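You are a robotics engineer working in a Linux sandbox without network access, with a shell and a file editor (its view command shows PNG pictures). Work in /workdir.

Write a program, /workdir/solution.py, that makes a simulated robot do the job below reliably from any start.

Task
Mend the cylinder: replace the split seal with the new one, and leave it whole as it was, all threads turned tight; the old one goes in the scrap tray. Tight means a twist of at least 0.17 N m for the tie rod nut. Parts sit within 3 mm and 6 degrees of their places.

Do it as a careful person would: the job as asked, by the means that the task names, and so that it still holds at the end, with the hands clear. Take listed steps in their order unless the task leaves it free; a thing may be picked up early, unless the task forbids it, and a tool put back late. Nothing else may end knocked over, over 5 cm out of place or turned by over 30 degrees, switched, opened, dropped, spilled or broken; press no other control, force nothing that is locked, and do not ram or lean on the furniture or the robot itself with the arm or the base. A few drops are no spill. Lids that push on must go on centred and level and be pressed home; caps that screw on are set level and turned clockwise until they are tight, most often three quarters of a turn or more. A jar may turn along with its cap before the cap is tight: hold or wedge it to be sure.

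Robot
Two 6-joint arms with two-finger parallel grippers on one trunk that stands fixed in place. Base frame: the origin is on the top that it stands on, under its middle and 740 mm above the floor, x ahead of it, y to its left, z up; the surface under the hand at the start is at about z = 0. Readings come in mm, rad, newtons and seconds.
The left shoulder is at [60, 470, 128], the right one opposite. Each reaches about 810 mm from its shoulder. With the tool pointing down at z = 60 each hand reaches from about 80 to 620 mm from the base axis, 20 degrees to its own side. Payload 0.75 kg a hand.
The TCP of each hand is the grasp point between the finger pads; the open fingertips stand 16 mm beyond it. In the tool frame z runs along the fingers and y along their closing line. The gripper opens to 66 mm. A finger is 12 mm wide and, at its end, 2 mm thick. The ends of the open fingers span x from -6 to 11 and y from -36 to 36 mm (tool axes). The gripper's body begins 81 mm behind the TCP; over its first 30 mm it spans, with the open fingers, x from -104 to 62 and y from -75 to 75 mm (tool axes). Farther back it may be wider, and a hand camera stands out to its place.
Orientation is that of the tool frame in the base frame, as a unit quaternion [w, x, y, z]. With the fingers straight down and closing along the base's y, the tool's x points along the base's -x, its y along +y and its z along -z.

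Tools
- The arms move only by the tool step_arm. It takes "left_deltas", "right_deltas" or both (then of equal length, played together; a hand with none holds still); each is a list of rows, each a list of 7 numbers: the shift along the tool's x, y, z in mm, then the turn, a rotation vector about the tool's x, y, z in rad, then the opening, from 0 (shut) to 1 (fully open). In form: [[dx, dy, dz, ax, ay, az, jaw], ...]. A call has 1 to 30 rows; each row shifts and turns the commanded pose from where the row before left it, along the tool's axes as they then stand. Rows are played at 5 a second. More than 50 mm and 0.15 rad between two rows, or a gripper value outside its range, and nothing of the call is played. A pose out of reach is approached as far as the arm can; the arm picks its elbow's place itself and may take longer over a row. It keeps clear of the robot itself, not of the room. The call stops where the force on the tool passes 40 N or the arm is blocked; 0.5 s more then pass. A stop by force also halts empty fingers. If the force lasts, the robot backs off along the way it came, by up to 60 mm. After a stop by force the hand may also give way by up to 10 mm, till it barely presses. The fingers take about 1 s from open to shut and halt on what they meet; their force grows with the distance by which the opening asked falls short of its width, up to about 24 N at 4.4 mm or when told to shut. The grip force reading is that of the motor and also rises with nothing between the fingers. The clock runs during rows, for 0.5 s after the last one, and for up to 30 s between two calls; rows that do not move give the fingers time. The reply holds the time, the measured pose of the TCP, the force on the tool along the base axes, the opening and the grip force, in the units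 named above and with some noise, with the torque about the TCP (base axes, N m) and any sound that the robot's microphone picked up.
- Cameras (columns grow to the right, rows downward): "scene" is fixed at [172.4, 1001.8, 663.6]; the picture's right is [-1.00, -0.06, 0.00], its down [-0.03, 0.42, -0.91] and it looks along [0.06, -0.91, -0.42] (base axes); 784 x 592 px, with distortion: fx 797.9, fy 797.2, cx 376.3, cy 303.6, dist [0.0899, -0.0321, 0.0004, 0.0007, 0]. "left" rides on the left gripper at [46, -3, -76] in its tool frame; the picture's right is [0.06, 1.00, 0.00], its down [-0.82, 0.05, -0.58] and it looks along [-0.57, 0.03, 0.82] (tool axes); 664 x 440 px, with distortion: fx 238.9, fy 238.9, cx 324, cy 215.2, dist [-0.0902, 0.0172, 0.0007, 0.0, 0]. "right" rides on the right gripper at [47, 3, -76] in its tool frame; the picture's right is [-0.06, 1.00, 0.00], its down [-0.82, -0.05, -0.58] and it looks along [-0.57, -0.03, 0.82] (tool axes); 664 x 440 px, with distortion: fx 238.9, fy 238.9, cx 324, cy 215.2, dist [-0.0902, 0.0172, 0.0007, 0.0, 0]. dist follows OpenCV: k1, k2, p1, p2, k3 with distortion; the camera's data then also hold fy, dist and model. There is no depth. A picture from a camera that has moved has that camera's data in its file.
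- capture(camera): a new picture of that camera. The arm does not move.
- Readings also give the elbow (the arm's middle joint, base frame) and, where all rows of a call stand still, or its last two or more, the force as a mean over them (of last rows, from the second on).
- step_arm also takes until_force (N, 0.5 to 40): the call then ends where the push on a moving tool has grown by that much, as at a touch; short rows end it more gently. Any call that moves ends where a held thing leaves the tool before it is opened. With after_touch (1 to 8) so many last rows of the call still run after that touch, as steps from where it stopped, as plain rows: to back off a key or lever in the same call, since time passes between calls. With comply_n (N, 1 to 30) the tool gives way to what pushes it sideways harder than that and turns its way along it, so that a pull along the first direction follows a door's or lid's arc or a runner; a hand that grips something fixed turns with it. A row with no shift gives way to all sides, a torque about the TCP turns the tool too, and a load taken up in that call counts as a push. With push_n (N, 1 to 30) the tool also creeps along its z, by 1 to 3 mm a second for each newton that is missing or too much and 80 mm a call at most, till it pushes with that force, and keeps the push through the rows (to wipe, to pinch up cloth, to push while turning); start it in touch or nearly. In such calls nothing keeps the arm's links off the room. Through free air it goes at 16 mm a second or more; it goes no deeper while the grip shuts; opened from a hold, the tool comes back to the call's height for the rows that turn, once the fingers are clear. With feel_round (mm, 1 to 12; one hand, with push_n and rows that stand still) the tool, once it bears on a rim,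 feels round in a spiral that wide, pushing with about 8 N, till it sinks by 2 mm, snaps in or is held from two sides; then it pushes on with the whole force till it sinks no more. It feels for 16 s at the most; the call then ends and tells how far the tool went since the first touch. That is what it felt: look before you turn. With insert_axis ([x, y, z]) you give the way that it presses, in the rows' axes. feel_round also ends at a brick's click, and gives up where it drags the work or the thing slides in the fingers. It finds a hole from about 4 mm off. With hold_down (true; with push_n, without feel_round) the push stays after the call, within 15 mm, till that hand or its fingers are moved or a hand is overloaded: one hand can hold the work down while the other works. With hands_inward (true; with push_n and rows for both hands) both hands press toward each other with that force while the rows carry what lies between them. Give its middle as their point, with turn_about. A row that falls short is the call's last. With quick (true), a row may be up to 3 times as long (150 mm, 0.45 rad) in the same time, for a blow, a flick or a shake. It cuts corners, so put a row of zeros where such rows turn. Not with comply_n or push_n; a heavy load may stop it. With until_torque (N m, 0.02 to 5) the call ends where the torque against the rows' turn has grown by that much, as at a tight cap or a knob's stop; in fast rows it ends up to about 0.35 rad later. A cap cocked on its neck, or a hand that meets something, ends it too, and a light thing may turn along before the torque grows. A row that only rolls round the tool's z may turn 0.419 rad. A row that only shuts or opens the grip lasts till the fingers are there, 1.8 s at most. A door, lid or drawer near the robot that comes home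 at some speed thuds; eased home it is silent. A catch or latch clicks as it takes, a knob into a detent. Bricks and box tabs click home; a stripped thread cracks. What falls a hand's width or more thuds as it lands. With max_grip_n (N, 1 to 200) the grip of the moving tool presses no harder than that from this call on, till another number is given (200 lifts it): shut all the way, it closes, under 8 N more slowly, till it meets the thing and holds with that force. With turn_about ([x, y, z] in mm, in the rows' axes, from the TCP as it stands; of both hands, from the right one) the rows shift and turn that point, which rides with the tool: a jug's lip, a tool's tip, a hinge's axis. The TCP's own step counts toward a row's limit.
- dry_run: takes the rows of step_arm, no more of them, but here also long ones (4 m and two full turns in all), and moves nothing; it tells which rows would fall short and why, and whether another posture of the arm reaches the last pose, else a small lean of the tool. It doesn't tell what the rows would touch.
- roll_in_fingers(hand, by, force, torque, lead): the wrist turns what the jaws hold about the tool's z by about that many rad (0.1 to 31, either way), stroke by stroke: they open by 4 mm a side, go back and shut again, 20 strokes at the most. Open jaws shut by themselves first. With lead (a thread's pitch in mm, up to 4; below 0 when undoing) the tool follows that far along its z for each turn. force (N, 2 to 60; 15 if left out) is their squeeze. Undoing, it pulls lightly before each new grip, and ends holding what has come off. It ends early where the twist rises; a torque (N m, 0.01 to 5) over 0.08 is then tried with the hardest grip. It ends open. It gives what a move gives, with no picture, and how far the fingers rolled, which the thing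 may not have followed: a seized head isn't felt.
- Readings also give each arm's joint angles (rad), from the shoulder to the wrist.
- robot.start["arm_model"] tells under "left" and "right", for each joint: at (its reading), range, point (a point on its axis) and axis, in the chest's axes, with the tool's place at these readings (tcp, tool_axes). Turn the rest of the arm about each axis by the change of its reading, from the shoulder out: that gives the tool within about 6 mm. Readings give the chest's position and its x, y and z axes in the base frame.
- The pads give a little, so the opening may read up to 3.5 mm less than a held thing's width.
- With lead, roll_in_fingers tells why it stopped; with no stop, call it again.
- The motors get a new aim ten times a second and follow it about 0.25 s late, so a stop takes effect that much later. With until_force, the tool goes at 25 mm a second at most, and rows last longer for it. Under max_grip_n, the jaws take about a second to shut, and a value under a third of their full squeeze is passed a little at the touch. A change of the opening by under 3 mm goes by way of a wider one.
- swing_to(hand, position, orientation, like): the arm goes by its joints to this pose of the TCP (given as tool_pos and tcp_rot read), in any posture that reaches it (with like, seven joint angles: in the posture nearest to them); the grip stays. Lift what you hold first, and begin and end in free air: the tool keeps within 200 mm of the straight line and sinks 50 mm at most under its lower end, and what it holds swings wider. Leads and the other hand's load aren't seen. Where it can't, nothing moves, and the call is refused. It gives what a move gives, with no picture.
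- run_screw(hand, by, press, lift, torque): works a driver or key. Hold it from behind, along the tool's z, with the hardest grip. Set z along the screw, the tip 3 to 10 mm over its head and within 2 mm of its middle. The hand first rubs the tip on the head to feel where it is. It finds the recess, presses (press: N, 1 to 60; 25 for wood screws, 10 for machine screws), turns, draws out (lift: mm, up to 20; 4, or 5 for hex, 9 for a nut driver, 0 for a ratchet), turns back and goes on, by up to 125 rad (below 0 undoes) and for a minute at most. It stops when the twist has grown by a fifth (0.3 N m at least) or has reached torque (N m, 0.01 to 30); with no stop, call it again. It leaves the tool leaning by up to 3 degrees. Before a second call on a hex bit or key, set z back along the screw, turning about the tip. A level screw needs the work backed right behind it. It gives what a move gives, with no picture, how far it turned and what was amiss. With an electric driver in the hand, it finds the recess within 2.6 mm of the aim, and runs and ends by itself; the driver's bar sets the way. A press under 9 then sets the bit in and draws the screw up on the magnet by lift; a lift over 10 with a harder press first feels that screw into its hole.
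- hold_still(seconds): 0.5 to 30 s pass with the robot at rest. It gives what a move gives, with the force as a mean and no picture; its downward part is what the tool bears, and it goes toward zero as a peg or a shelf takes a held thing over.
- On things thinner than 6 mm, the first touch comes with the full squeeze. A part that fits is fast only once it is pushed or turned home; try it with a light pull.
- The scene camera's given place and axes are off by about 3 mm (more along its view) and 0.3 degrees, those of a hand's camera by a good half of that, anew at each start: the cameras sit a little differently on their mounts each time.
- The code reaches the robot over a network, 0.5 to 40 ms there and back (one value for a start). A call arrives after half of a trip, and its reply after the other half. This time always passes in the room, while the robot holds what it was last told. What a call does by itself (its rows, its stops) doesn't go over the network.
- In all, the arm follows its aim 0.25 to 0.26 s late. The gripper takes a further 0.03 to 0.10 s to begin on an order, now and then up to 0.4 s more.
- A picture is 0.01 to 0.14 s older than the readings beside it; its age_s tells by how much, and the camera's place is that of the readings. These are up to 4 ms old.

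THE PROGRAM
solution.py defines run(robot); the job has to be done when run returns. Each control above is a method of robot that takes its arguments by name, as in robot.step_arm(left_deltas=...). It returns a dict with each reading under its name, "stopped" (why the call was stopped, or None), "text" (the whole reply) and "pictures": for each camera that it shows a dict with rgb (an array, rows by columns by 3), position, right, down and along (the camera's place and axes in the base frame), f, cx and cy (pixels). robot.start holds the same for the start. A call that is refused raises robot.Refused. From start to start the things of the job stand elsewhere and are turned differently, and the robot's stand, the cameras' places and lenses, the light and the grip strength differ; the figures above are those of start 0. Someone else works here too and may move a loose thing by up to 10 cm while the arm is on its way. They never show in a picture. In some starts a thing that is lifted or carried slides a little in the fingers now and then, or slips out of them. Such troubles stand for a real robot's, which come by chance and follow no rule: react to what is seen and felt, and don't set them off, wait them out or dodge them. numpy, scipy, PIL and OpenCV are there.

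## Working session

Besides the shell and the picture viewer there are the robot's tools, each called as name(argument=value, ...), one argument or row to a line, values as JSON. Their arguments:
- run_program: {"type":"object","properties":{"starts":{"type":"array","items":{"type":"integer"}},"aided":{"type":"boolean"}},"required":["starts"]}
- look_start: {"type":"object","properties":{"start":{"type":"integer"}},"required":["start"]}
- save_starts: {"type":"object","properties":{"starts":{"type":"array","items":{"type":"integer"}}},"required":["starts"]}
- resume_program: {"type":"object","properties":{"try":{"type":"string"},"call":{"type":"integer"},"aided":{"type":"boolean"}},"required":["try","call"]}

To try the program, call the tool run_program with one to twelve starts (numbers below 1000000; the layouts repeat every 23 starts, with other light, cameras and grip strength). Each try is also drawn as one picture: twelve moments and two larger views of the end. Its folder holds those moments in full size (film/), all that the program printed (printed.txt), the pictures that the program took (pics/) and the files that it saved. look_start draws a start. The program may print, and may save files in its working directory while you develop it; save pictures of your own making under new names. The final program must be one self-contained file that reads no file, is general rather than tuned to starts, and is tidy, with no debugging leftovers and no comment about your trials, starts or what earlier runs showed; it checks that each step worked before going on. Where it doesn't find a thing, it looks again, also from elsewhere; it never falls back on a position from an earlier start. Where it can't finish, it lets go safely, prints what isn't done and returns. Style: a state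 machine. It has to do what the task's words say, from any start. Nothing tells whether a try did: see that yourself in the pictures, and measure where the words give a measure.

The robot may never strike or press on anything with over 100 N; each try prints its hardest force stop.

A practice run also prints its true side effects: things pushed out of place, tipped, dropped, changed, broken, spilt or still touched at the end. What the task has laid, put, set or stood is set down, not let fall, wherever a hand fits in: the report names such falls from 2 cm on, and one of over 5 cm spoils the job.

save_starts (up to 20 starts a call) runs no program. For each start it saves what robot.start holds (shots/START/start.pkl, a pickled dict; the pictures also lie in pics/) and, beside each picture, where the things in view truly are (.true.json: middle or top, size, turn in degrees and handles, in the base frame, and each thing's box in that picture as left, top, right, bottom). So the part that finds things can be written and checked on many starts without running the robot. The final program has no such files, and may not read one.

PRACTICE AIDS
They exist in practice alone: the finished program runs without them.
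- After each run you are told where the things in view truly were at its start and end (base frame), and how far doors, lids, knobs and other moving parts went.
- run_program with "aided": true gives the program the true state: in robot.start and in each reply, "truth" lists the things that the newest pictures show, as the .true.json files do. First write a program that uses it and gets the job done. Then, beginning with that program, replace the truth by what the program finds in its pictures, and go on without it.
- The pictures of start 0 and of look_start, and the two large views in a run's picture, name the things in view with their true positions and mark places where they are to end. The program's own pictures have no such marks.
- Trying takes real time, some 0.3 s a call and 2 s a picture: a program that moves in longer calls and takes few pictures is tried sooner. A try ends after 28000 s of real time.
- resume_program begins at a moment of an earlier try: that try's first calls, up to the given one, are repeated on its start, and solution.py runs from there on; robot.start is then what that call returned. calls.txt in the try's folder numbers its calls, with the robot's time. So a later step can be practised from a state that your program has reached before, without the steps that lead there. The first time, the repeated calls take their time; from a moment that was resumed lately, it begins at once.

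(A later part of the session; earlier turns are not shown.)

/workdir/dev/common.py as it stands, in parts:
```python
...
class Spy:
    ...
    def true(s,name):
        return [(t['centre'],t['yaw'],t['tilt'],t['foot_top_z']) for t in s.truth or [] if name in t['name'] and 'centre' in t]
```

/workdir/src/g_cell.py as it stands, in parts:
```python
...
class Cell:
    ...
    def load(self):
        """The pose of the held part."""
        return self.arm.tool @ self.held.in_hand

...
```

```bash
cd /workdir; cat src/e_bench.py src/f_search.py
```

```text
# --------------------------------------------------------------------------------------
# The room on the bench
# --------------------------------------------------------------------------------------


def hand_points(opening):
    """Points on the hand's surface, in the tool's frame."""
    points = []
    for back in np.arange(0, 97, 12.0):
        for x in (max(-2 - 0.36 * back, -24), min(9 + 0.2 * back, 24)):
            for y in (opening / 2, opening / 2 + min(1.5 + 0.42 * back, 30)):
                points += [(x, y, 16 - back), (x, -y, 16 - back)]
    for (x0, x1), half, (z0, z1) in (((-104, 62), 75, (-111, -81)), ((-104, 50), 50, (-260, -111))):
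        axes = [np.linspace(a, b, int((b - a) / 17) + 2) for a, b in ((x0, x1), (-half, half), (z0, z1))]
        grid = np.stack(np.meshgrid(*axes), -1).reshape(-1, 3)
        points += list(grid[((grid == grid.min(0)) | (grid == grid.max(0))).any(1)])
    return np.array(points)


def circle(radius, count=16):
    angles = np.arange(count) * 2 * np.pi / count
    return radius * np.c_[np.cos(angles), np.sin(angles)]


def column(corners, top):
    """Points round an upright body over these corners."""
    return np.vstack([np.c_[corners, np.full(len(corners), z)] for z in (0, top / 2, top)])


class Room:
    """How high things stand on the bench, cell by cell, and how far points keep from them."""

    CELL, STEP, HEADROOM, UNSEEN = 4.0, 5.0, 6.0, 268.0
    CORNER, SHAPE, LEVELS = np.array([-160.0, -720.0]), (220, 360), 90

    def __init__(self, heights=None):
        self.heights = np.zeros(self.SHAPE, np.float32) if heights is None else heights.copy()
        self.field = None

    def cells(self, points):
        return np.round((points[..., :2] - self.CORNER) / self.CELL).astype(np.int32)

    def mask(self, corners):
        mask = np.zeros(self.SHAPE, np.uint8)
        return cv2.fillConvexPoly(mask, cv2.convexHull(self.cells(corners)[:, ::-1].copy()), 1) > 0

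    def add(self, points):
        """Stands the hull of these points on the bench."""
        mask = self.mask(points)
        self.heights[mask] = np.maximum(self.heights[mask], points[:, 2].max())
        self.field = None

    def bounds(self, view, bare):
        """For each cell, the least height at which the view shows bare bench behind it."""
        places = np.indices(self.SHAPE).reshape(2, -1).T * self.CELL + self.CORNER
        bounds = np.full(len(places), self.UNSEEN, np.float32)
        for height in (190, 140, 100, 70, 45, 25, 12, 0):
            points = apply(inv(view.camera), np.c_[places, np.full(len(places), height)])
            pixels = view.pixels(points)
            u, v = np.round(pixels).astype(int).clip(0, [view.width - 1, view.height - 1]).T
            bounds[(points[:, 2] > 50) & view.shows(pixels) & bare[v, u]] = height
        return bounds.reshape(self.SHAPE)

    def carve(self, views, known):
        """Takes the heights that two views vouch for, leaving out the known things, given by their hulls."""
        bounds = []
        for view in views:
            bare = np.uint8((colour_layers(view)["bench"] > 0.5) & (view.rgb.max(2) < 243))
            bare = cv2.erode(cv2.morphologyEx(bare, cv2.MORPH_OPEN, np.ones((5, 5))), np.ones((3, 3)))
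            for hull in known:
                if apply(inv(view.camera), hull)[:, 2].min() > 50 and hull[:, 2].max() < 30:
                    outline = cv2.convexHull(np.int32(view.project(hull)))
                    cv2.polylines(cv2.fillConvexPoly(bare, outline, 1), [outline], True, 1, 9)
            bounds.append(self.bounds(view, bare > 0))
        self.heights = np.sort(bounds, axis=0)[1]
        for hull in known:
            self.heights[cv2.dilate(np.uint8(self.mask(hull)), np.ones((5, 5))) > 0] = 0
        self.heights = cv2.morphologyEx(self.heights, cv2.MORPH_OPEN, np.ones((3, 3)))
        self.heights = cv2.morphologyEx(self.heights, cv2.MORPH_CLOSE, np.ones((7, 7)))
        self.field = None

    def clearance(self, points):
        """The least level distance from each set of points to what stands as high as they are."""
        if self.field is None:
            tops = np.where(self.heights > 0, self.heights + self.HEADROOM, -1)
            self.field = np.array([cv2.distanceTransform(np.uint8(tops < level * self.STEP), cv2.DIST_L2, 5)
                                   for level in range(self.LEVELS)]).clip(0, 100) * self.CELL
        i, j = np.moveaxis(self.cells(points).clip(0, np.array(self.SHAPE) - 1), -1, 0)
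        return self.field[(points[..., 2] / self.STEP).astype(int).clip(0, self.LEVELS - 1), i, j].min(-1)
# --------------------------------------------------------------------------------------
# Searching a picture for a thing by its colours
# --------------------------------------------------------------------------------------


def ramp(values, none, full):
    return ((values - none) / (full - none)).clip(0, 1).astype(np.float32)


def colour_layers(view):
    """How much each pixel looks like each material, judged against the colour of the bench."""
    red, green, blue = cv2.split(np.log(cv2.GaussianBlur(view.rgb.astype(np.float32), (0, 0), 1) + 8))
    tones = cv2.merge([red - green, blue - green, (red + green + blue) / 3])
    pixels = np.mgrid[4:view.width:8, 4:view.height:8].reshape(2, -1).T
    ground = view.on_level(pixels, 0)
    samples = tones[pixels[:, 1], pixels[:, 0]]
    near = view.shows(pixels) & (abs(ground[:, :2] - [250, 0]) < [300, 550]).all(1)
    greenish = (abs(samples[:, :2] - [-0.12, -0.05]) < [0.2, 0.22]).all(1) & (samples[:, 2] > 3.7)
    if (near & greenish).sum() > 30:
        samples = samples[near & greenish]
    bench = np.array([np.percentile(samples[:, 0], 30), *np.median(samples[:, 1:], axis=0)])
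    for _ in range(4):
        misses = np.linalg.norm(samples[:, :2] - bench[:2], axis=1)
        bench = np.median(samples[misses <= max(0.05, misses.min())], axis=0)
    redder, bluer, lighter = cv2.split(tones - bench.astype(np.float32))
    slope = np.sqrt(view.slopes[0] ** 2 + view.slopes[1] ** 2).max(2)
    return {"bench": ramp(np.hypot(redder, 0.6 * bluer), 0.085, 0.045) * ramp(lighter, -1.2, -0.9),
            "blue": ramp(bluer - redder, 0.2, 0.4), "bright blue": ramp(bluer - redder, 0.6, 1.0),
            "warm": ramp(redder - bluer, 0.45, 0.8), "orange": ramp(redder, 0.3, 0.5) * ramp(bluer, -0.1, -0.3),
            "dark": ramp(lighter, -0.5, -1.0) * ramp(abs(redder - bluer), 0.6, 0.4), "edge": saturate(slope)}


def ring(inner, outer):
    return lambda x, y: (inner <= np.hypot(x, y)) & (np.hypot(x, y) <= outer)


def frame(half_x, half_y, inner, outer):
    """The band that lies from inner to outer beyond a rectangle."""
    def inside(x, y):
        beyond = np.maximum(abs(x) - half_x, abs(y) - half_y)
        return (inner <= beyond) & (beyond <= outer)
    return inside


class Pattern:
    """Patches of colour that give a thing away. Each is a weight, a layer, a height and a level shape.

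    They lie within radius of its middle and are tried every step millimetres, at each of the turns;
    a score under least means that it is not there."""

    def __init__(self, radius, step, turns, least, *patches):
        self.radius, self.step, self.turns, self.least, self.patches = radius, step, turns, least, patches

    def candidates(self, view, around, reach, count=3):
        """The likeliest places on the bench within reach of a point, best first: (score, pose)."""
        layers, step = colour_layers(view), self.step
        offsets = np.arange(-reach - self.radius, reach + self.radius + step, step)
        grid = np.stack(np.meshgrid(around[0] + offsets, around[1] + offsets, indexing="ij"), -1)
        x, y = np.mgrid[-self.radius:self.radius + 0.1:step, -self.radius:self.radius + 0.1:step]
        maps = [self.level_map(view, layers[layer], grid, height) for _, layer, height, _ in self.patches]
        scores = np.zeros((len(self.turns), *grid.shape[:2]), np.float32)
        for score, turn in zip(scores, self.turns):
            for (weight, _, _, shape), (values, seen) in zip(self.patches, maps):
                kernel = np.float32(shape(x * np.cos(turn) + y * np.sin(turn), y * np.cos(turn) - x * np.sin(turn)))
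                total, share = (cv2.filter2D(m, -1, kernel / kernel.sum()) for m in (values, seen))
                score += weight * total / np.maximum(share, 0.7 if weight > 0 else 0.05)
        best, found = scores.max(0), []
        best[np.linalg.norm(grid - around[:2], axis=2) > reach] = -1
        for _ in range(count):
            i, j = np.unravel_index(best.argmax(), best.shape)
            found.append((float(best[i, j]), pose([*grid[i, j], 0], rot(Z * self.turns[scores[:, i, j].argmax()]))))
            best[np.linalg.norm(grid - grid[i, j], axis=2) < 0.6 * self.radius] = -1
        return found

    @staticmethod
    def level_map(view, layer, grid, height):
        points = apply(inv(view.camera), np.dstack([grid, np.full(grid.shape[:2], height)]))
        pixels = view.pixels(points)
        seen = np.float32(view.shows(pixels.reshape(-1, 2)).reshape(grid.shape[:2]) & (points[..., 2] > 20))
        return cv2.remap(layer, np.float32(pixels), None, cv2.INTER_LINEAR) * seen, seen


CYLINDER_LOOKS = Pattern(96, 4, np.radians(np.arange(-90, 90, 7.5)), 0.45,
                         (0.7, "blue", 10, frame(60, 80, -18, -2)), (-0.7, "blue", 5, frame(60, 80, 7, 16)),
                         (-0.3, "bright blue", 10, frame(60, 80, -18, -2)), (0.25, "warm", 143, ring(0, 13)),
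                         (0.3, "dark", 145, lambda x, y: np.hypot(abs(x) - 28, abs(y) - 28) < 9))
TRAY_LOOKS = Pattern(92, 4, np.radians(np.arange(-90, 90, 5)), 0.55,
                     (1, "orange", 16, frame(65, 55, -25, 0)), (-1, "orange", 16, frame(65, 55, 2, 12)))
NEW_SEAL_LOOKS, OLD_SEAL_LOOKS = (Pattern(40, 2.5, [0], 0.5, (1, layer, 10, ring(14, 23)), (-1, layer, 7, ring(33, 40)))
                                  for layer in ("bright blue", "warm"))
NUT_LOOKS = Pattern(30, 2, [0], 0.5, (1, "dark", 11, ring(0, 11)), (-1, "dark", 11, ring(23, 30)))
HEAD_LOOKS = Pattern(60, 2, np.radians(np.arange(-45, 45, 7.5)), 0.6,
                     (0.6, "warm", 37, ring(6, 14)), (-0.6, "warm", 37, ring(27, 33)),
                     (0.8, "edge", 22.5, frame(38, 38, -1.2, 1.2)), (-0.3, "bench", 22.5, frame(38, 38, -12, -2)))
BARREL_LOOKS = Pattern(39, 1.5, [0], 0.12, (1.5, "edge", 79.3, ring(24, 29)), (-1, "edge", 79.3, ring(17, 21)),
                       (-1, "edge", 79.3, ring(33, 38)))
```

```bash
cd /workdir; cat src/g_cell.py src/h_plan.py
```

```text
# --------------------------------------------------------------------------------------
# The parts, and what is known of the whole work place
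# --------------------------------------------------------------------------------------


@dataclass(frozen=True, eq=False)
class Kind:
    """What a sort of part looks like, how it is held and how it goes on the cylinder."""
    solids: list
    looks: Pattern
    corners: np.ndarray     # its outline from above
    height: float
    seat: float             # the height of its foot on the cylinder
    width: float            # the opening that is read when it is held
    opening: float          # the opening with which the fingers pass it on the cylinder
    contact: float          # the height on it at which the pads hold
    pad: tuple              # the same point in the tool's frame
    tilt: float             # the lean of the hand
    slant: float            # the hand's heading on the cylinder, give or take quarter turns; None for any
    hover: float            # how far over its seat it is free
    gates: tuple            # how far over its seat it meets a narrow place
    rest: float = 0.0       # how far over its seat it comes to rest when it is put on


PAD = (3.5, 0, 10)
NUT_KIND = Kind(NUT, NUT_LOOKS, circle(11.5), 22, 132, 21.4, 28.7, 17, (0, 0, 10), 0.0, None, 34, (11,), 7)
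HEAD_KIND = Kind(HEAD, HEAD_LOOKS, box(50, 50, 24), 40, 110, 29.6, 42, 32, PAD, 0.25, None, 78, (64, 49, 28.5))
BARREL_KIND = Kind(BARREL, BARREL_LOOKS, circle(28.5), 80, 34, 55.3, 66, 62, PAD, 0.15, 0.0, 153, (140, 72, 30))
NEW_SEAL_KIND, OLD_SEAL_KIND = (
    Kind(solids, looks, circle(24.5), 14, 50, 47.2, 57, 8.5, PAD, 0.97, np.pi / 4, 138, (124, 64, 15))
    for solids, looks in ((NEW_SEAL, NEW_SEAL_LOOKS), (OLD_SEAL, OLD_SEAL_LOOKS)))
TRAY_HULL = column(box(66, 56), 22)
PITCH, THREAD = 1.25, 7.0       # of the nuts: rise per turn, and rise until they are off


class Where(Enum):
    MOUNTED = auto()
    HELD = auto()
    ON_BENCH = auto()
    SCRAPPED = auto()
    LOST = auto()


class Part:
    def __init__(self, name, kind, cylinder, at=(0, 0)):
        self.name, self.kind = name, kind
        self.home = self.pose = cylinder @ pose([*at, kind.seat])
        self.where = Where.MOUNTED
        self.hull = column(kind.corners, kind.height)
        self.in_hand = None     # its pose in the tool's frame while it is held
        self.heading = None     # that of the hand that set it down
        self.port = None        # the side of the head that has the port
        self.tight = kind is NUT_KIND

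    @property
    def rise(self):
        return self.pose[2, 3] - self.home[2, 3]

    def grip(self, place, heading, tilt=None):
        """The tool's pose that grips the part where it stands at a place."""
        axes = hand_axes(heading, self.kind.tilt if tilt is None else tilt)
        return pose(apply(place, Z * self.kind.contact), axes) @ pose(-np.array(self.kind.pad))

    def carried_to(self, place, heading=None):
        """The tool's pose that brings the held part to a place, turned there so that the hand has the heading."""
        tool = place @ inv(self.in_hand)
        if heading is None:
            return tool
        return pose(place[:3, 3], rot(Z * (heading - yaw_of(tool))) @ place[:3, :3]) @ inv(self.in_hand)


class Cell:
    """The arms, the bench and the parts: where all is, and the moves and looks that the job is made of."""

    def __init__(self, robot):
        self.robot = robot
        self.arms = [Arm(robot, side) for side in ("left", "right")]
        self.fixtures = Room()
        self.cylinder = self.tray = self.held = None
        self.parts = []

    def room(self, without=None):
        room = Room(self.fixtures.heights)
        if self.tray is not None and without is not self.tray:
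            room.add(apply(self.tray, TRAY_HULL))
        for part in self.parts:
            if part is not without and part.where in (Where.MOUNTED, Where.ON_BENCH):
                room.add(apply(part.pose, part.hull))
        return room

    def assembly(self, without=None):
        """The solids of the cylinder as it now stands, in its own frame."""
        solids = BASE + placed(ROD, pose(Z * ROD_SEAT))
        for part in self.parts:
            if part is not without and part.where is Where.MOUNTED:
                solids = solids + placed(part.kind.solids, inv(self.cylinder) @ part.pose)
        return solids

    # Moving

    @staticmethod
    def lookout(arm, y=400, z=300):
        """A pose over the arm's own side of the bench, from which its camera looks at the middle."""
        side = np.sign(arm.chain.points[0][1])
        return pose([250, side * y, z], hand_axes(-side * np.pi / 2))

    def withdraw(self, arm):
        self.arm = arm
        if np.linalg.norm(difference(self.lookout(arm), arm.tool)[:3]) > 25:
            self.travel(self.lookout(arm))

    def use(self, arm):
        """Makes this the working arm, with the other one out of its way."""
        for other in self.arms:
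            if other is not arm:
                self.withdraw(other)
        self.arm = arm

    def travel(self, goal):
        """Takes the hand straight up, across and straight down to the goal, no higher than is needed."""
        arm, room, points = self.arm, self.room(), hand_points(self.arm.opening)
        if self.held:
            points = np.vstack([points, apply(self.held.in_hand, self.held.hull)])
        first, last = arm.tool[2, 3], goal[2, 3]
        best, widest = None, 2.0
        for level in np.arange(min(first, last), 335, 15):
            try:
                up = arm.line(arm.angles, raised(arm.tool, level - first), 20) if level > first + 3 else []
                over = arm.posture(raised(goal, max(0, level - last)))
                across = arm.sweep(up[-1] if up else arm.angles, over, 30)
                down = arm.line(over, goal, 20) if level > last + 3 else []
            except OutOfReach:
                continue
            tools = [arm.tool_at(angles) for angles in (up[-1] if up else arm.angles, *across)]
            tools += [between(a, b, 0.5) for a, b in zip(tools, tools[1:])]
            gap = room.clearance(np.vstack([apply(tool, points) for tool in tools]))
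            if gap > widest:
                best, widest = up + across + down, gap
            if gap >= 16:
                break
        if best is None:
            raise Trouble(f"the {arm.side} hand has no free way to {goal[:3, 3].round()}")
        arm.follow(best)

    def rise(self, height, pace=10):
        self.arm.move(raised(self.arm.tool, height), pace)

    # Holding

    def holds(self, part):
        return abs(self.arm.opening - part.kind.width) < 3.5

    def take(self, part):
        """Shuts the fingers on a part."""
        arm = self.arm
        arm.relax()
        arm.set_jaw(0)
        if not self.holds(part):
            opening = arm.opening
            arm.set_jaw(part.kind.opening)
            raise Trouble(f"the fingers shut to {opening:.0f} mm, not on the {part.name}")
        part.in_hand = inv(arm.tool) @ part.pose
        part.in_hand[1, 3] -= apply(part.in_hand, Z * part.kind.contact)[1]
        part.where, self.held = Where.HELD, part

    def let_go(self, where, place, opening):
        part, self.held = self.held, None
        part.where, part.pose, part.heading = where, place, yaw_of(self.arm.tool)
        self.arm.relax()
        self.arm.set_jaw(opening)

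    @property
    def load(self):
        """The pose of the held part."""
        return self.arm.tool @ self.held.in_hand

    # Looking

    def sight(self, search=8, needed=False):
        """Takes a picture with the working hand, and corrects by it where the hand and its load are."""
        view, others = self.arm.look(), []
        if self.held:
            if not self.holds(self.held):
                raise Trouble(f"the {self.held.name} has left the fingers")
            self.see_load(view)
            others = [(self.held.kind.solids, self.load)]
        for reach in (search, 30) if needed else (search,):
            if self.arm.locate(view, self.assembly(), self.cylinder, others, reach):
                return view
        if needed:
            raise Trouble("the cylinder is not seen as it should be")
        return view

    def see_load(self, view):
        """Finds how the held part lies in the fingers, which changes when it slides."""
        part, tool, guess = self.held, self.arm.tool, self.load
        pad, others = apply(tool, part.kind.pad), [(self.assembly(), self.cylinder)]
        to_nudge = np.kron(np.eye(2), tool[:3, :3])
        to_nudge[:3, 3:] = -cross_matrix(guess[:3, 3] - pad) @ tool[:3, :3]

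        def fit(spread, search, turn=0.0):
            start = nudged(guess, to_nudge @ [0, 0, 0, 0, turn, 0])
            return Fit([view], part.kind.solids, start, to_nudge @ np.diag(np.square(spread)) @ to_nudge.T, others, search)
        best = fit([1.5, 1, 1.5, 0.015, 0.02, 0.03], 8)
        if best.support < 0.6:
            slid = max((fit([5, 1, 5, 0.015, 0.06, 0.05], 24, turn) for turn in (0, -0.15, 0.15, -0.3, 0.3)),
                       key=lambda f: f.support)
            best = slid if slid.support > best.support + 0.12 else best
        if best.support > 0.45:
            part.in_hand = inv(tool) @ best.pose

    def see_mounted(self, view, part, rise, spread=2.5):
        """The pose of a part on the cylinder, about so far over its seat; None if it is not there."""
        fit = Fit([view], part.kind.solids, raised(part.home, rise), [1, 1, spread, 0.02, 0.02, 0.02],
                  [(self.assembly(part), self.cylinder)], search=6)
        return fit.pose if fit.support > 0.5 and fit.count > 15 else None

    def see_standing(self, view, part, reach):
        """Looks for a part on the bench, at its place and within reach of it. Tells whether it was found."""
        kind = part.kind
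        twins = [other.pose for other in self.parts
                 if other is not part and other.kind is kind and other.where is Where.ON_BENCH]

        def confirmed(guess):
            spread = [5, 5, 2.5, 0.015, 0.015, 0.12 if kind is HEAD_KIND else 0.001]
            fit = Fit([view], kind.solids, guess, spread, [(self.assembly(), self.cylinder)], search=14)
            if fit.support < 0.55 or fit.count < 20 or any(apart(fit.pose, twin) < 14 for twin in twins):
                return False
            turn = wrapped(4 * (yaw_of(fit.pose) - yaw_of(part.pose))) / 4
            part.pose, part.where = pose(fit.pose[:3, 3], rot(Z * (yaw_of(part.pose) + turn))), Where.ON_BENCH
            if kind is HEAD_KIND:
                self.see_port(view, part)
            return True
        if part.where is Where.ON_BENCH and confirmed(upright(part.pose)):
            return True
        return any(score > kind.looks.least and confirmed(place)
                   for score, place in kind.looks.candidates(view, part.pose[:2, 3], reach, 5))

    @staticmethod
    def see_port(view, head):
        """Tells the four sides of the head apart by the blue collar of its port."""
        blue, shares = colour_layers(view)["blue"], []
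        collar = np.mgrid[46:52, -7:8:2, 14:22:2].reshape(3, -1).T
        for side in range(4):
            pixels = view.project(apply(head.pose @ pose(R=rot(Z * side * np.pi / 2)), collar))
            u, v = np.round(pixels[view.shows(pixels)]).astype(int).T
            shares.append(blue[v, u].sum() / len(collar))
        side = int(np.argmax(shares))
        if shares[side] > 0.12 and sorted(shares)[-2] < 0.04:
            head.port = side if head.port is None else head.port
            head.pose = head.pose @ pose(R=rot(Z * (side - head.port) * np.pi / 2))
# --------------------------------------------------------------------------------------
# Choosing arms, grips and places
# --------------------------------------------------------------------------------------

HEADINGS = np.radians(np.arange(-180, 180, 15))
SCRAP_TILT = 0.6


@dataclass
class Grip:
    cost: float
    arm: Arm
    heading: float
    tilt: float


def cheapest(grips):
    return min((grip for grip in grips if grip and grip.cost < np.inf), key=lambda grip: grip.cost, default=None)


def strain(arm, *goals):
    """How awkward the worst of these poses is for an arm; infinite if one is out of reach."""
    worst = 0.0
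    for goal in goals:
        try:
            _, _, elbow, roll, pitch, twist = arm.posture(goal)
        except OutOfReach:
            return np.inf
        worst = max(worst, 4 * max(0, 1.1 - elbow) + 2 * max(0, elbow - 2.4) + 0.5 * abs(roll)
                    + 2 * max(0, 0.6 - pitch) + 0.2 * abs(twist) + 3 * max(0, abs(twist) - 2.4))
    return worst


def crowding(room, tool, opening):
    """How near the hand comes to other things; infinite if it would meet one."""
    gap = room.clearance(apply(tool, hand_points(opening)))
    return np.inf if gap < 4 else 0.15 * max(0, 24 - gap)


def wide_opening(part):
    return min(FULL_OPENING, part.kind.width + 15)


class Planner:
    def __init__(self, cell):
        self.cell = cell
        self.reserved = np.empty((0, 3))    # points that the hand will need when the seals are changed

    def surroundings(self):
        """The room without the cylinder, within which the hand works by fixed, narrow ways."""
        room = self.cell.room()
        room.heights[room.mask(apply(self.cell.cylinder, column(box(62, 62), 0)))] = 0
        return room

    def at_cylinder(self, part, arm):
        """The best grip of this arm for taking a part off the cylinder or putting it on."""
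        kind, room = part.kind, self.surroundings()
        headings = [arm.bearing(part.home)]
        if kind.slant is not None:
            headings = wrapped(yaw_of(self.cell.cylinder) + kind.slant + np.arange(4) * np.pi / 2)
        grips = []
        for heading in headings:
            tool = part.grip(part.home, heading)
            cost = crowding(room, tool, kind.opening) + strain(arm, tool, raised(tool, kind.hover))
            grips.append(Grip(cost, arm, heading, kind.tilt))
        return cheapest(grips)

    def on_bench(self, part, place, arm, room, tilt, extra=lambda heading: 0.0):
        """The best grip of this arm on a part that stands at a place; extra is a further cost of each heading."""
        grips = []
        for heading in (*HEADINGS, *([] if part.heading is None else [part.heading])):
            tool = part.grip(place, heading, tilt)
            cost = crowding(room, tool, wide_opening(part))
            if cost < np.inf and abs(wrapped(heading - arm.bearing(place))) < 2.7:
                cost += strain(arm, tool, raised(tool, 60)) + extra(heading) - 0.5 * (heading == part.heading)
                grips.append(Grip(cost, arm, heading, tilt))
        return cheapest(grips)

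    def at_tray(self, seal, arm):
        tray = self.cell.tray
        return self.on_bench(seal, raised(tray, 14), arm, self.cell.room(tray), SCRAP_TILT)

    def removal(self, part):
        """The grip for taking a part off; for the old seal, by an arm that also reaches the tray if one does."""
        grips = [self.at_cylinder(part, arm) for arm in self.cell.arms]
        if part.kind is OLD_SEAL_KIND:
            grips = [grip for grip in grips if grip and self.at_tray(part, grip.arm)] or grips
        grip = cheapest(grips)
        if not grip:
            raise Trouble(f"neither hand can get at the {part.name}")
        return grip

    def direct(self, part, place):
        """The grip on a part on the bench with which it can go straight to where it belongs, if there is one."""
        room, grips = self.cell.room(part), []
        for arm in self.cell.arms:
            goal = self.at_tray(part, arm) if part.kind is OLD_SEAL_KIND else self.at_cylinder(part, arm)

            def onward(heading):
                if part.kind is not HEAD_KIND:
                    return goal.cost
                tool = part.grip(part.home, heading + yaw_of(part.home) - yaw_of(place))
                return strain(arm, tool, raised(tool, part.kind.hover))
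            if goal:
                grips.append(self.on_bench(part, place, arm, room, goal.tilt, onward))
        return cheapest(grips)

    def shifting(self, part):
        """An upright grip, to move a part to where there is more room."""
        room = self.cell.room(part)
        return cheapest(self.on_bench(part, part.pose, arm, room, 0.0) for arm in self.cell.arms)

    def reserve(self, old_seal, new_seal):
        """Keeps room free for the leaning hand that changes the seals."""
        removal = self.removal(old_seal)
        wanted = [(old_seal.home, removal), (self.cell.tray, self.at_tray(old_seal, removal.arm)),
                  (new_seal.pose, self.direct(new_seal, new_seal.pose))]
        self.reserved = np.vstack([apply(old_seal.grip(place, grip.heading, grip.tilt), hand_points(FULL_OPENING))
                                   for place, grip in wanted if grip])

    def parking(self, part):
        """A free place on the bench for the held part, from which it can be fetched again, and the hand's heading."""
        cell, arm, room = self.cell, self.cell.arm, self.cell.room()
        radius = np.linalg.norm(part.kind.corners, axis=1).max()
        spots = np.mgrid[60:560:15, -560:561:15, 0:1].reshape(3, -1).T.astype(float)
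        space = room.clearance(spots[:, None]) - radius
        low = self.reserved[self.reserved[:, 2] < part.kind.height + 25]
        if len(low):
            space = np.minimum(space, np.linalg.norm(spots[:, None, :2] - low[::3, :2], axis=2).min(1) - radius)
        reach = np.linalg.norm(spots[:, :2] - arm.chain.points[0][:2], axis=1)
        merit = (np.minimum(space, 50) - 0.06 * np.linalg.norm(spots - cell.cylinder[:3, 3], axis=1)
                 - 0.3 * np.maximum(0, abs(reach - 360) - 90))
        merit[space < 12] = -np.inf
        for _ in range(40):
            index = merit.argmax()
            if merit[index] == -np.inf:
                break
            merit[np.linalg.norm(spots - spots[index], axis=1) < 25] = -np.inf
            place = pose(spots[index])
            for heading in arm.bearing(place) + np.array([0, 0.5, -0.5, 1, -1]):
                tool = part.carried_to(place, heading)
                if crowding(room, tool, wide_opening(part)) + strain(arm, tool, raised(tool, 60)) < 1.5:
                    grip = self.direct(part, upright(tool @ part.in_hand))
                    if grip:
                        return place, heading
                    break
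        raise Trouble(f"there is no room to set the {part.name} down")

    def viewpoint(self, place):
        """An arm and a pose from which its camera looks down on a place, or None."""
        room = self.cell.room()
        for height in (270, 230, 190):
            for arm in sorted(self.cell.arms, key=lambda a: np.linalg.norm(a.chain.points[0] - place[:3, 3])):
                for back in (0, 60, 120):
                    tool = pose([*place[:2, 3], height], hand_axes(arm.bearing(place))) @ pose(X * back)
                    if crowding(room, tool, FULL_OPENING) + strain(arm, tool) < 1.8:
                        return arm, tool
        return None
```

```bash
cd /workdir; cat dev/common.py dev/x1.py dev/r6.py dev/r4.py tools/surv.py tools/vis.py tools/build.py tools/ov.py
```

```text
import pickle, os, sys, time, copyreg
np.set_printoptions(suppress=True,linewidth=220,precision=2)
LOG=open('log.txt','w',buffering=1)
def log(*a): print(*a,file=LOG)
DEG=np.array([1,1,1,57.3,57.3,57.3])
import types
def register():
    G=register.__globals__
    class M(types.ModuleType):
        def __getattr__(s,k):
            try: return G[k]
            except KeyError: raise AttributeError(k)
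    sys.modules[G['__name__']]=M(G['__name__'])
class Spy:
    """counts calls, keeps truth and the replies"""
    def __init__(s,robot,n=0): s.r=robot; s.n=n; s.start=robot.start; s.Refused=robot.Refused; s.truth=robot.start.get('truth'); s.t=0; s.calls=open('replies.txt','w',buffering=1)
    def __getattr__(s,k):
        if k.startswith('__'): raise AttributeError(k)
        def f(**kw):
            s.n+=1; r=getattr(s.r,k)(**kw)
            if k=='capture': s.truth=r.get('truth'); s.pic=r['pictures'][kw['camera']]
            s.t=r.get('time_s',s.t); side='left' if 'left_deltas' in kw or kw.get('hand')=='left' else 'right'
            extra=[l for l in r['text'].split('\n') if not l.startswith(('left_','right_','chest','time_s','left joints','right joints'))]
            print(s.n,s.t,k,{a:(b if not a.endswith('deltas') else len(b)) for a,b in kw.items()},extra,*([r.get(side+x) for x in ('_tool_pos','_ft_force','_moment','_width','_grasp_force')] if k!='capture' else []),file=s.calls)
            return r
        return f
    def true(s,name):
        return [(t['centre'],t['yaw'],t['tilt'],t['foot_top_z']) for t in s.truth or [] if name in t['name'] and 'centre' in t]
def column(corners, top): 
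    c=np.asarray(corners,float); return np.vstack([np.c_[c,np.full(len(c),z)] for z in (0,top/2,top)])
class Part:
    def __init__(s,name,solids,home,hull,width,grip):
        s.name,s.solids,s.home,s.hull,s.width,s.grip=name,solids,home,hull,width,grip; s.pose=home; s.where='mounted'
class X1:
    def __init__(s,robot):
        c=robot.true('piston rod')[0][0]; s.C=C=pose([c[0],c[1],0])
        s.arms={k:Arm(robot,k) for k in ('left','right')}
        for k,a in s.arms.items():
            v=View(robot.start['pictures'][k]); log('cal',a.calibrate(v))
        s.rod=Part('rod',ROD,C@pose([0,0,22]),column(circle(8),152),16,0)
        s.barrel=Part('barrel',BARREL,C@pose([0,0,34]),column(circle(28),80),56,72)
        s.head=Part('head',HEAD,C@pose([0,0,110]),column(box(44,38,at=(-6,0)),40),29,42)
        s.nuts=[Part('nut',NUT,C@pose([*p,132]),column(circle(11),22),22,27) for p in TIE_RODS]
        s.parts=[s.rod,s.barrel,s.head]+s.nuts
        s.static=Room()
        s.static.add(column(circle(50),400)); s.static.add(column(box(60,400,at=(480,0)),270))
        s.static.add(apply(C,column(box(60,80),13))); s.static.add(apply(C,column(box(38,54),34))); s.static.add(apply(C,column(box(32,32),146)))
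        s.a=None; s.held=None; s.truth0=robot.truth
    def room(s,skip=None):
        r=Room(s.static.heights)
        for p in s.parts:
            if p is not skip and p.where!='held': r.add(apply(p.pose,p.hull))
        return r
    def use(s,side):
        for k,a in s.arms.items():
            if k!=side:
                s.a=a; g=pose([280,400 if k=='left' else -400,300],DOWN)
                if np.linalg.norm(a.tool[:3,3]-g[:3,3])>30: s.travel(g)
        s.a=s.arms[side]
    def travel(s,goal):
        a=s.a; room=s.room(); pts=hand_points(a.opening)
        if s.held: pts=np.vstack([pts,apply(s.held.in_hand,s.held.hull)])
        z0,z1=a.tool[2,3],goal[2,3]
        for lift in [0]+list(np.arange(min(z0,z1)+15,330,15)):
            try:
                up=a.line(a.angles,pose([0,0,lift-z0])@a.tool,20) if lift>z0 else []
                over=a.posture(pose([0,0,max(0,lift-z1)])@goal)
                mid=a.sweep(up[-1] if up else a.angles,over,30)
                down=a.line(over,goal,20) if lift>z1 else []
            except OutOfReach as e: log(e); continue
            if room.clearance(np.vstack([apply(a.tool_at(q),pts) for q in mid]))>10:
                log('travel',lift,len(up),len(mid),len(down)); return a.follow(up+mid+down)
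        raise Exception('no way')
    def mounted(s): return BASE+sum([placed(p.solids,inv(s.C)@p.pose) for p in s.parts if p.where=='mounted'],[])
    def fix(s,search=8):
        a=s.a; t=a.tool; v=a.look(); others=[]
        if s.held:
            p=s.held; T=t@p.in_hand; f=Fit([v],p.solids,T,[1.5,1.5,1.5,.015,.015,.04 if p is s.head else .001],search=8)
            log('  held',round(f.support,2),f.count,difference(f.pose,T)*DEG,f.doubt*DEG)
            if f.support>.5: p.in_hand=inv(t)@f.pose
            others=[(p.solids,t@p.in_hand)]
        f=a.locate(v,s.mounted(),s.C,others,search=search); log('  fix',R.n,f and (round(f.support,2),f.count),difference(a.tool,t)*DEG,(inv(s.C)@a.tool)[:3,3])
        s.save_view(v); return v
    def save_view(s,v):
        pickle.dump((R.pic,v.camera,s.a.tool,s.a.opening,s.C,[(p.name,p.where,p.pose if p.where!='held' else s.a.tool@p.in_hand) for p in s.parts]),open(f'view{R.n}.pkl','wb'))
    def st(s,tag):
        a=s.a; log(tag,R.n,R.t,(inv(s.C)@a.tool)[:3,3],'F',a.force,a.moment,'w',a.opening,a.grip_force,a.stopped,[l for l in a.reply['text'].split('\n') if not l.startswith(('left_','right_','chest','time_s','left joints','right joints'))])
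    def bearing(s,T): d=T[:2,3]-s.a.chain.points[0][:2]; return np.arctan2(d[1],d[0])
    def grab(s,p):
        a=s.a; a.relax(); a.set_jaw(0); s.st('shut'); p.in_hand=inv(a.tool)@p.pose; p.in_hand[1,3]=0; p.where='held'; s.held=p
    def let_go(s,p,where,T,opening):
        s.a.relax(); s.a.set_jaw(opening); p.where=where; p.pose=T; s.held=None; s.st('opened')
    def park(s,p,xy):
        a=s.a; T=pose([*xy,0]); 
        if p.name=='nut': T=pose([*xy,0],rot(Z*s.bearing(T))@DOWN@p.in_hand[:3,:3]); T[:3,:3]=rot(Z*np.arctan2(T[1,0],T[0,0]))
        g=T@inv(p.in_hand); s.travel(pose([0,0,25])@g); s.fix(); g=T@inv(p.in_hand)
        a.move(pose([0,0,-4])@g,pace=5,touching=True); s.st('set'); T=a.tool@p.in_hand; log(T[:3,3]); T=pose([*T[:2,3],0],rot(Z*np.arctan2(T[1,0],T[0,0])))
        s.let_go(p,'bench',T,min(66,p.width+14)); a.move(pose([0,0,45])@a.tool); s.fix(); log('parked',T[:3,3],R.true(p.name))
    def undo(s,p,xy):
        a=s.a; a.set_jaw(29); g=p.pose@pose([0,0,p.grip]); g[:3,:3]=hand_axes(s.bearing(g))
        s.travel(pose([0,0,45])@g); s.fix(40); a.move(pose([0,0,16])@g,pace=10); s.fix(); a.settle(pose([0,0,16])@g,within=(1,1,6))
        a.move(g,pace=5); a.settle(g); s.st('down')
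        for k in range(7):
            a.relax(pose(g[:3,3]+Z*min(7,1.13*k),hand_axes(np.arctan2(-a.tool[1,0],-a.tool[0,0]))))
            a.roll(2.85-a.twist); a.set_jaw(0); a.roll(-5.7); s.st('stroke')
            if k<6: a.set_jaw(28.5)
        p.pose=pose([0,0,7])@p.pose; s.grab(p); z=a.tool[2,3]
        a.move(pose([0,0,26])@a.tool,pace=5); s.st('lifted'); a.roll(-a.twist); s.fix(); s.park(p,xy)
    def take(s,p,tilt,lift,xy,heading):
        a=s.a; a.set_jaw(min(66,p.width+12)); g=p.pose@pose([0,0,p.grip],hand_axes(heading,tilt)); g=g@pose([-3.5,0,0]); g[:2,3]-=(g@pose([3.5,0,10]))[:2,3]-p.pose[:2,3]
        s.travel(pose([*g[:2,3],205],g[:3,:3])); s.fix(); a.move(pose([0,0,25])@g,pace=12); s.fix(); a.settle(pose([0,0,25])@g,within=(1,1,6))
        a.move(g,pace=5); a.settle(g); s.fix(); s.grab(p); t=a.tool
        for z in (8,16,26,40,lift*.7,lift):
            a.move(pose([0,0,z])@t,pace=5); s.st('up'); s.fix(); log([R.true(n) for n in (p.name,'rod','seal')][:1],R.true('piston rod'),R.true('split'))
        s.park(p,xy)
    def put(s,p,heading,tilt,hover,stops,press=4):
        a=s.a
        if p.name!='head':
            R0=(hand_axes(heading,tilt)@p.in_hand[:3,:3]); p.in_hand=p.in_hand@pose(R=rot(Z*-np.arctan2(R0[1,0],R0[0,0])))
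        G=lambda z: pose([0,0,z])@p.home@inv(p.in_hand)
        s.travel(G(hover+6)); s.fix(15)
        for z,tol in stops:
            a.move(G(z),pace=6,touching=z<hover-8); s.fix(); n=R.n; ok=a.settle(G(z),point=p.in_hand[:3,3],within=(tol,tol,3)); s.st('stop'); log(ok,R.n-n,difference(a.tool@p.in_hand,p.home)*DEG,R.true(p.name),R.true('piston rod'))
        a.move(G(-press),pace=3,touching=True); s.st('pressed'); s.fix(); log(difference(a.tool@p.in_hand,p.home)*DEG,R.true(p.name),R.true('piston rod'))
    def pick(s,p,heading,tilt):
        a=s.a; a.set_jaw(min(66,p.width+14))
        def G(z): return pose(p.pose[:3,3]+Z*(z+p.grip-10),hand_axes(heading,tilt))@pose([-3.5,0,-10])
        s.travel(G(50))
        for z in (50,22):
            a.move(G(z),pace=8); v=s.fix(); f=Fit([v],p.solids,p.pose,[8,8,2,.02,.02,.1 if p is s.head else .001],search=20); log('found',f.support,f.count,difference(f.pose,p.pose)*DEG,f.doubt*DEG); p.pose=f.pose
        a.settle(G(22),within=(.8,.8,6)); a.move(G(0),pace=5); a.settle(G(0)); s.st('at'); s.grab(p); a.move(pose([0,0,40])@a.tool,pace=8); s.fix(); log(R.true(p.name))
def checkpoint(s):
    register()
    for a in s.arms.values(): a.robot=None; a.reply={'text':''}
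    pickle.dump({k:v for k,v in s.__dict__.items()},open(f'state{R.n}.pkl','wb')); log('CHECKPOINT',R.n)
    for a in s.arms.values(): a.robot=R
def restore(robot,run,n):
    global R
    register(); R=Spy(robot,n); s=X1.__new__(X1); s.__dict__.update(pickle.load(open(f'/workdir/runs/{run}/state{n}.pkl','rb')))
    for a in s.arms.values(): a.robot=R
    return s
def run(robot):
    R=Spy(robot); arms={k:Arm(R,k) for k in ('left','right')}; out=[]
    for k,a in arms.items(): log(a.calibrate(View(robot.start['pictures'][k])))
    def go(a,x,y,z):
        s=1 if a.side=='left' else -1
        q=a.posture(pose([x,s*y,z],hand_axes(-s*np.pi/2))); a.follow(a.sweep(a.angles,q,30)); log(q,a.stopped)
    def snap(a):
        a.look(); out.append((a.side,R.pic,a.angles,a.mount,a.opening,R.truth))
    for a in arms.values(): go(a,250,400,300)
    R.capture(camera='scene'); out.append(('scene',R.pic,None,None,None,R.truth))
    for a in arms.values():
        snap(a); go(a,250,190,290); snap(a); go(a,250,400,300)
    pickle.dump(out,open('survey.pkl','wb'))
def refind(s,p,name,heading,tilt):
    a=s.a; a.set_jaw(66); g=pose(p.pose[:3,3]+Z*(p.grip+70),hand_axes(heading,tilt)); s.travel(g); s.fix()
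    c=min((t[0] for t in R.true(name)),key=lambda c:np.hypot(*(p.pose[:2,3]-c[:2]))); log('true',c,p.pose[:3,3])
    if np.hypot(*(p.pose[:2,3]-c[:2]))>12: p.pose[:2,3]=c[:2]
def run(robot):
    s=restore(robot,'012_start3',373); C=s.C; s.held=None; s.barrel.where='bench'; s.barrel.pose=pose([259,349,0])
    s.use('left'); a=s.a; p=s.barrel; refind(s,p,'barrel',-np.pi/2,.15); s.pick(p,-np.pi/2,.15); checkpoint(s)
    if a.opening<50: return
    s.put(p,-np.pi/2,.15,148,[(146,2),(80,1),(37,.5)]); checkpoint(s)
    if (a.tool@p.in_hand)[2,3]>37: return
    s.let_go(p,'mounted',p.home,66); s.fix(); a.move(pose([0,0,95])@a.tool,pace=10); s.fix(); log(R.true('barrel')); checkpoint(s)
    p=s.head; refind(s,p,'head',-1.2,.25); s.pick(p,-1.2,.25); checkpoint(s)
    s.put(p,-1.2,.25,70,[(68,.6),(35,.5)]); s.let_go(p,'mounted',p.home,42); s.fix(); a.move(pose([0,0,50])@a.tool,pace=10); s.fix(); log(R.true('head')); checkpoint(s)
    p=s.nuts[1]; refind(s,p,'nut',s.bearing(p.pose),0); s.pick(p,s.bearing(p.pose),0); checkpoint(s)
    s.put(p,s.bearing(p.home),0,24,[(17,.5)],press=-3); checkpoint(s)
    g=p.home@pose([0,0,p.grip])
    for k in range(9):
        a.set_jaw(0); w=a.roll(2.85-a.twist,until_torque=.25); s.st('stroke'); a.set_jaw(28.5); s.fix(); log(w,[t for t in R.true('nut') if t[0][2]>100])
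        a.relax(pose(g[:3,3]+Z*max(0,7-1.13*(k+1)),hand_axes(np.arctan2(-a.tool[1,0],-a.tool[0,0]))))
        a.roll(-2.85-a.twist); checkpoint(s)
from vis import *
import json
def truth(k):
    T={}
    for c in ('scene','left','right'):
        for t in json.load(open(f'/workdir/shots/{k}/pics/000_{c}.true.json'))['things']:
            if 'centre' in t: T[t['name']]=t
    return T
def views(k):
    S=pickle.load(open(f'/workdir/shots/{k}/start.pkl','rb')); out=[('scene',View(S['pictures']['scene']),None)]
    f=f'/workdir/runs/016_start{k}/survey.pkl'
    if os.path.exists(f):
        class Rb: start=S
        arms={s:Arm(Rb,s) for s in ('left','right')}; out=[]
        for side,pic,q,mount,op,tr in pickle.load(open(f,'rb')):
            v=View(pic); a=arms.get(side)
            if a: a.angles,a.mount,a.opening=q,mount,op; a.place_view(v)
            out.append((side,v,a and (a,q)))
    return out
import sys,pickle,glob,os
sys.path.insert(0,'/workdir/tools')
for f in sorted(glob.glob('/workdir/src/*.py')): exec(open(f).read())
from zoom import *
np.set_printoptions(suppress=True,linewidth=200,precision=2)
import sys,glob
parts=[open(f).read().strip('\n') for f in sorted(glob.glob('/workdir/src/*.py'))]
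parts+=[open(f).read().strip('\n') for f in sys.argv[1:]]
open('/workdir/solution.py','w').write('\n\n\n'.join(parts)+'\n')
from vis import *
def load(run,n):
    pic,cam,tool,op,C,parts=pickle.load(open(f'/workdir/runs/{run}/view{n}.pkl','rb'))
    v=View(pic); v.camera=cam; Fingers(op).hide(v,tool); return v,tool,C,parts
def draw(v,bodies,box,sc,gamma=1):
    d=[(v.project(apply(T,visible_edges(v,S,T,[b for b in bodies if b[0] is not S])[:,:3])),c) for (S,T),c in zip(bodies,[(0,0,255),(0,255,0),(255,0,255),(255,255,0)]*3)]
    return zoom(v.rgb,box,sc,gamma,0,d)
```

View /workdir/start0/pics/000_scene.png

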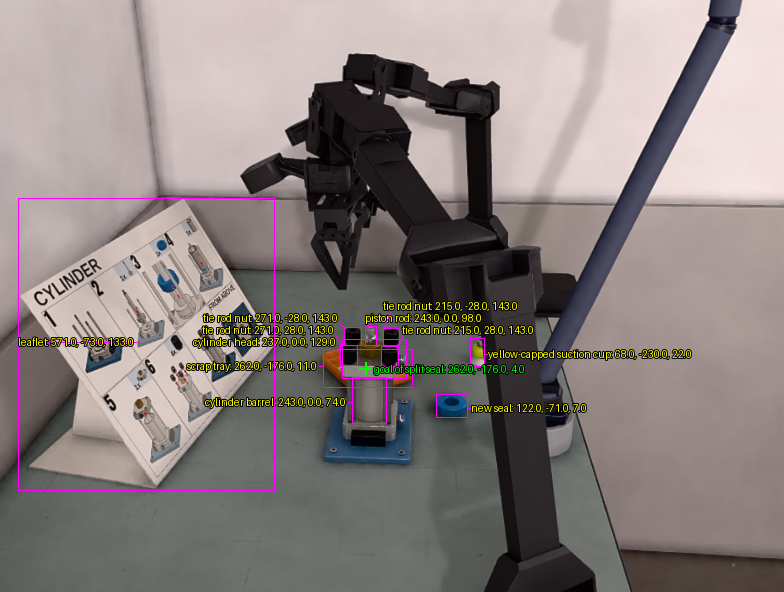

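```bash
cd /workdir; for f in r1 r2 r3 r5; do echo "## $f"; cat dev/$f.py; done; ls runs; python3 - <<'E'
import json
for k in range(12):
    T={}
    for c in ('scene','left','right'):
        for t in json.load(open(f'/workdir/shots/{k}/pics/000_{c}.true.json'))['things']:
            if 'centre' in t: T[t['name']]=t
    print(k,[(n[:10],[round(v) for v in t['centre'][:2]],round(t['yaw'])) for n,t in T.items() if any(w in n for w in ('piston','new seal','scrap','leaflet','cup'))])
E
```

```text
## r1
def run(robot):
    global R
    R=Spy(robot); s=X1(R)
    s.use('left'); s.undo(s.nuts[0],(330,190)); s.undo(s.nuts[1],(260,200)); checkpoint(s)
    s.use('right'); s.undo(s.nuts[2],(340,-330)); s.undo(s.nuts[3],(350,-250)); checkpoint(s)
    s.use('left'); s.take(s.head,.25,76,(150,200),-1.2); checkpoint(s)
    s.take(s.barrel,.15,152,(210,300),-np.pi/2); checkpoint(s)
    a=s.a; a.set_jaw(66)
    for h,t,z in ((-1.2,.3,200),(-.785,.9,150),(-.785,1,110)):
        g=s.C@pose([0,0,z],hand_axes(h,t))@pose([0,0,-60*t]); s.travel(pose([0,0,200-z])@g); a.move(g); s.fix()
    log(R.truth)
## r2
def seal_grip(T,h,t=1.0):
    return pose(T[:3,3]+7*Z,hand_axes(h,t))@pose([-3.5,0,-10])
def run(robot):
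    s=restore(robot,'009_start3',282); C=s.C
    s.rod.solids=ROD
    old=Part('split',OLD_SEAL,C@pose([0,0,50]),column(circle(24.5),14),48.5,0); new=Part('new seal',SEAL,old.home,old.hull,48.5,0)
    new.pose=pose([76,-81,0]); new.where='bench'; s.parts+=[old,new]; s.old,s.new=old,new
    s.use('right'); a=s.a; a.set_jaw(56); g=seal_grip(old.pose,np.pi/4)
    s.travel(pose([-25,-25,135])@g); s.fix(20); a.move(pose([-25,-25,60])@g); s.fix(20); a.move(pose([0,0,30])@g,pace=10); s.fix(); a.settle(pose([0,0,30])@g,within=(.8,.8,6)); s.fix()
    a.move(g,pace=5); s.st('down'); a.settle(g); s.fix(); s.grab(old); checkpoint(s); t=a.tool
    for z in (5,10,16,26,40,80,134):
        a.move(pose([0,0,z])@t,pace=5); s.st('up'); s.fix(); log(R.true('piston rod'),R.true('split'))
    checkpoint(s)
    g=seal_grip(pose([243,-290,4]),1.9,.6); 
    for h in (1.9,1.5,2.3,0,-.5):
        try: g=seal_grip(pose([243,-290,14]),h,.6); a.posture(g); break
        except OutOfReach: pass
    log(h); s.travel(pose([0,0,50])@g); s.fix(); a.move(g,pace=5,touching=True); s.st('tray'); s.fix(); s.let_go(old,'bench',pose([243,-290,4]),66); a.move(pose([0,0,80])@g); s.fix(); log(R.true('split'),R.true('tray'))
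    checkpoint(s)
    room=s.room(new); pts=hand_points(66)
    best=[]
    for h in np.arange(-3.1,3.1,.15):
        g=seal_grip(new.pose,h); g[2,3]+=1
        try: q=a.posture(g)
        except OutOfReach: continue
        best.append((room.clearance(apply(g,pts)),h)); log(h,best[-1][0],q)
    h=max(best)[1]; g=pose([0,0,1])@seal_grip(new.pose,h)
    s.travel(pose([0,0,50])@g)
    for z in (50,20):
        a.move(pose([0,0,z])@g,pace=8); v=s.fix(); f=Fit([v],SEAL,new.pose,[8,8,2,.02,.02,.001],search=20); log('new',f.support,f.count,f.pose[:3,3],f.doubt*DEG); new.pose=pose(f.pose[:3,3]); g=pose([0,0,1])@seal_grip(new.pose,h)
    a.settle(pose([0,0,20])@g,within=(.8,.8,6)); a.move(g,pace=5); s.st('at new'); s.fix(); s.grab(new); a.move(pose([0,0,40])@g,pace=8); s.fix(); log(R.true('new seal'))
    checkpoint(s)
## r3
def run(robot):
    s=restore(robot,'010_start3',335); C=s.C
    s.rod.solids=ROD; s.new.solids=NEW_SEAL; s.old.solids=OLD_SEAL; s.head.solids=HEAD; s.barrel.solids=BARREL
    p=s.new; a=s.a; s.fix()
    s.put(p,np.pi/4,1.0,134,[(130,1),(70,1),(22,.6)]); s.let_go(p,'mounted',p.home,56); s.fix(); a.move(pose([0,0,60])@a.tool,pace=8); s.fix(); log(R.true('new seal')); a.move(pose([-25,-25,75])@a.tool); checkpoint(s)
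    s.use('left'); a=s.a; p=s.barrel; s.pick(p,-np.pi/2,.15); checkpoint(s)
    s.put(p,-np.pi/2,.15,148,[(146,2),(80,1),(37,.5)]); s.let_go(p,'mounted',p.home,66); s.fix(); a.move(pose([0,0,95])@a.tool,pace=10); s.fix(); log(R.true('barrel')); checkpoint(s)
    p=s.head; s.pick(p,-1.2,.25); checkpoint(s)
    s.put(p,-1.2,.25,70,[(68,.6),(35,.5)]); s.let_go(p,'mounted',p.home,42); s.fix(); a.move(pose([0,0,50])@a.tool,pace=10); s.fix(); log(R.true('head')); checkpoint(s)
    p=s.nuts[1]; s.pick(p,s.bearing(p.pose),0); checkpoint(s)
    s.put(p,s.bearing(p.home),0,24,[(17,.5)],press=-3); checkpoint(s)
## r5
def run(robot):
    s=restore(robot,'013_start3',516); a=s.a; p=s.nuts[1]
    def step(d,n):
        for k in range(n):
            m=a.send([[0,0,0,0,0,d,0]]+[[0]*7]*3); R.capture(camera='left')
            log(round(a.twist,3),round(m[5],3),a.moment,a.force,a.opening,a.grip_force,[t[1] for t in R.true('nut') if t[0][2]>100],(inv(s.C)@a.tool)[:3,3],[l for l in a.reply['text'].split('\n') if not l.startswith(('left_','right_','chest','time_s','left joints','right joints'))])
    a.set_jaw(0); a.roll(1.6); a.set_jaw(29); a.roll(-a.twist)
    d=-p.home[:2,3]+s.C[:2,3]; h=np.arctan2(d[1],d[0]); log(h,s.bearing(p.home))
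    g=pose(p.home[:3,3]+Z*27,hand_axes(h+.4)); a.move(g,pace=5); a.settle(g); s.fix(); g[2,3]-=7; a.move(g,pace=3); a.settle(g,within=(.6,.6,1.5)); s.st('deep'); a.relax()
    a.set_jaw(0); step(.1,13); a.set_jaw(29); s.st('end'); s.fix(); log(R.true('nut'))
002_start0
003_start3
003_start8
004_start3
005_start3
006_start3
007_start3
008_start3
009_start3
010_start3
011_start3
012_start3
013_start3
014_start3
015_start3
016_start0
016_start1
016_start10
016_start11
016_start2
016_start4
016_start5
016_start6
016_start7
016_start9
0 [('piston rod', [243, 0], -90), ('new seal', [122, -71], -128), ('scrap tray', [262, -176], -56), ('yellow-cap', [68, -230], -80), ('leaflet', [571, -73], -101)]
1 [('piston rod', [243, -100], -90), ('new seal', [131, -213], 105), ('bellows cu', [348, 380], -90)]
2 [('piston rod', [243, -100], -90), ('new seal', [183, 10], 108), ('bellows cu', [348, 380], -90)]
3 [('piston rod', [243, 0], -90), ('new seal', [76, -81], 63), ('scrap tray', [243, -290], -90), ('leaflet', [537, 103], -89), ('yellow-cap', [68, -230], -80)]
4 [('piston rod', [243, 0], -90), ('new seal', [311, -159], 177), ('leaflet', [517, -71], -70), ('scrap tray', [180, -187], 7)]
5 [('piston rod', [243, -100], -90), ('new seal', [356, -78], -105), ('bellows cu', [348, 380], -90)]
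6 [('piston rod', [243, -100], -90), ('new seal', [76, -134], -179), ('bellows cu', [348, 380], -90)]
7 [('piston rod', [243, -100], -90), ('new seal', [135, -40], 106), ('bellows cu', [348, 380], -90), ('leaflet', [597, 700], -90)]
8 [('piston rod', [243, -100], -90), ('new seal', [102, -105], -154), ('scrap tray', [243, -390], -90), ('bellows cu', [348, 380], -90)]
9 [('piston rod', [243, -100], -90), ('new seal', [59, -147], -18), ('bellows cu', [348, 380], -90)]
10 [('piston rod', [243, 0], -90), ('new seal', [132, -129], -86), ('scrap tray', [243, -290], -90), ('leaflet', [510, 6], -93), ('yellow-cap', [68, -230], -80)]
11 [('piston rod', [243, 0], -90), ('new seal', [108, -55], -174), ('scrap tray', [286, -146], 92), ('leaflet', [531, 74], -74), ('yellow-cap', [68, -230], -80)]
```

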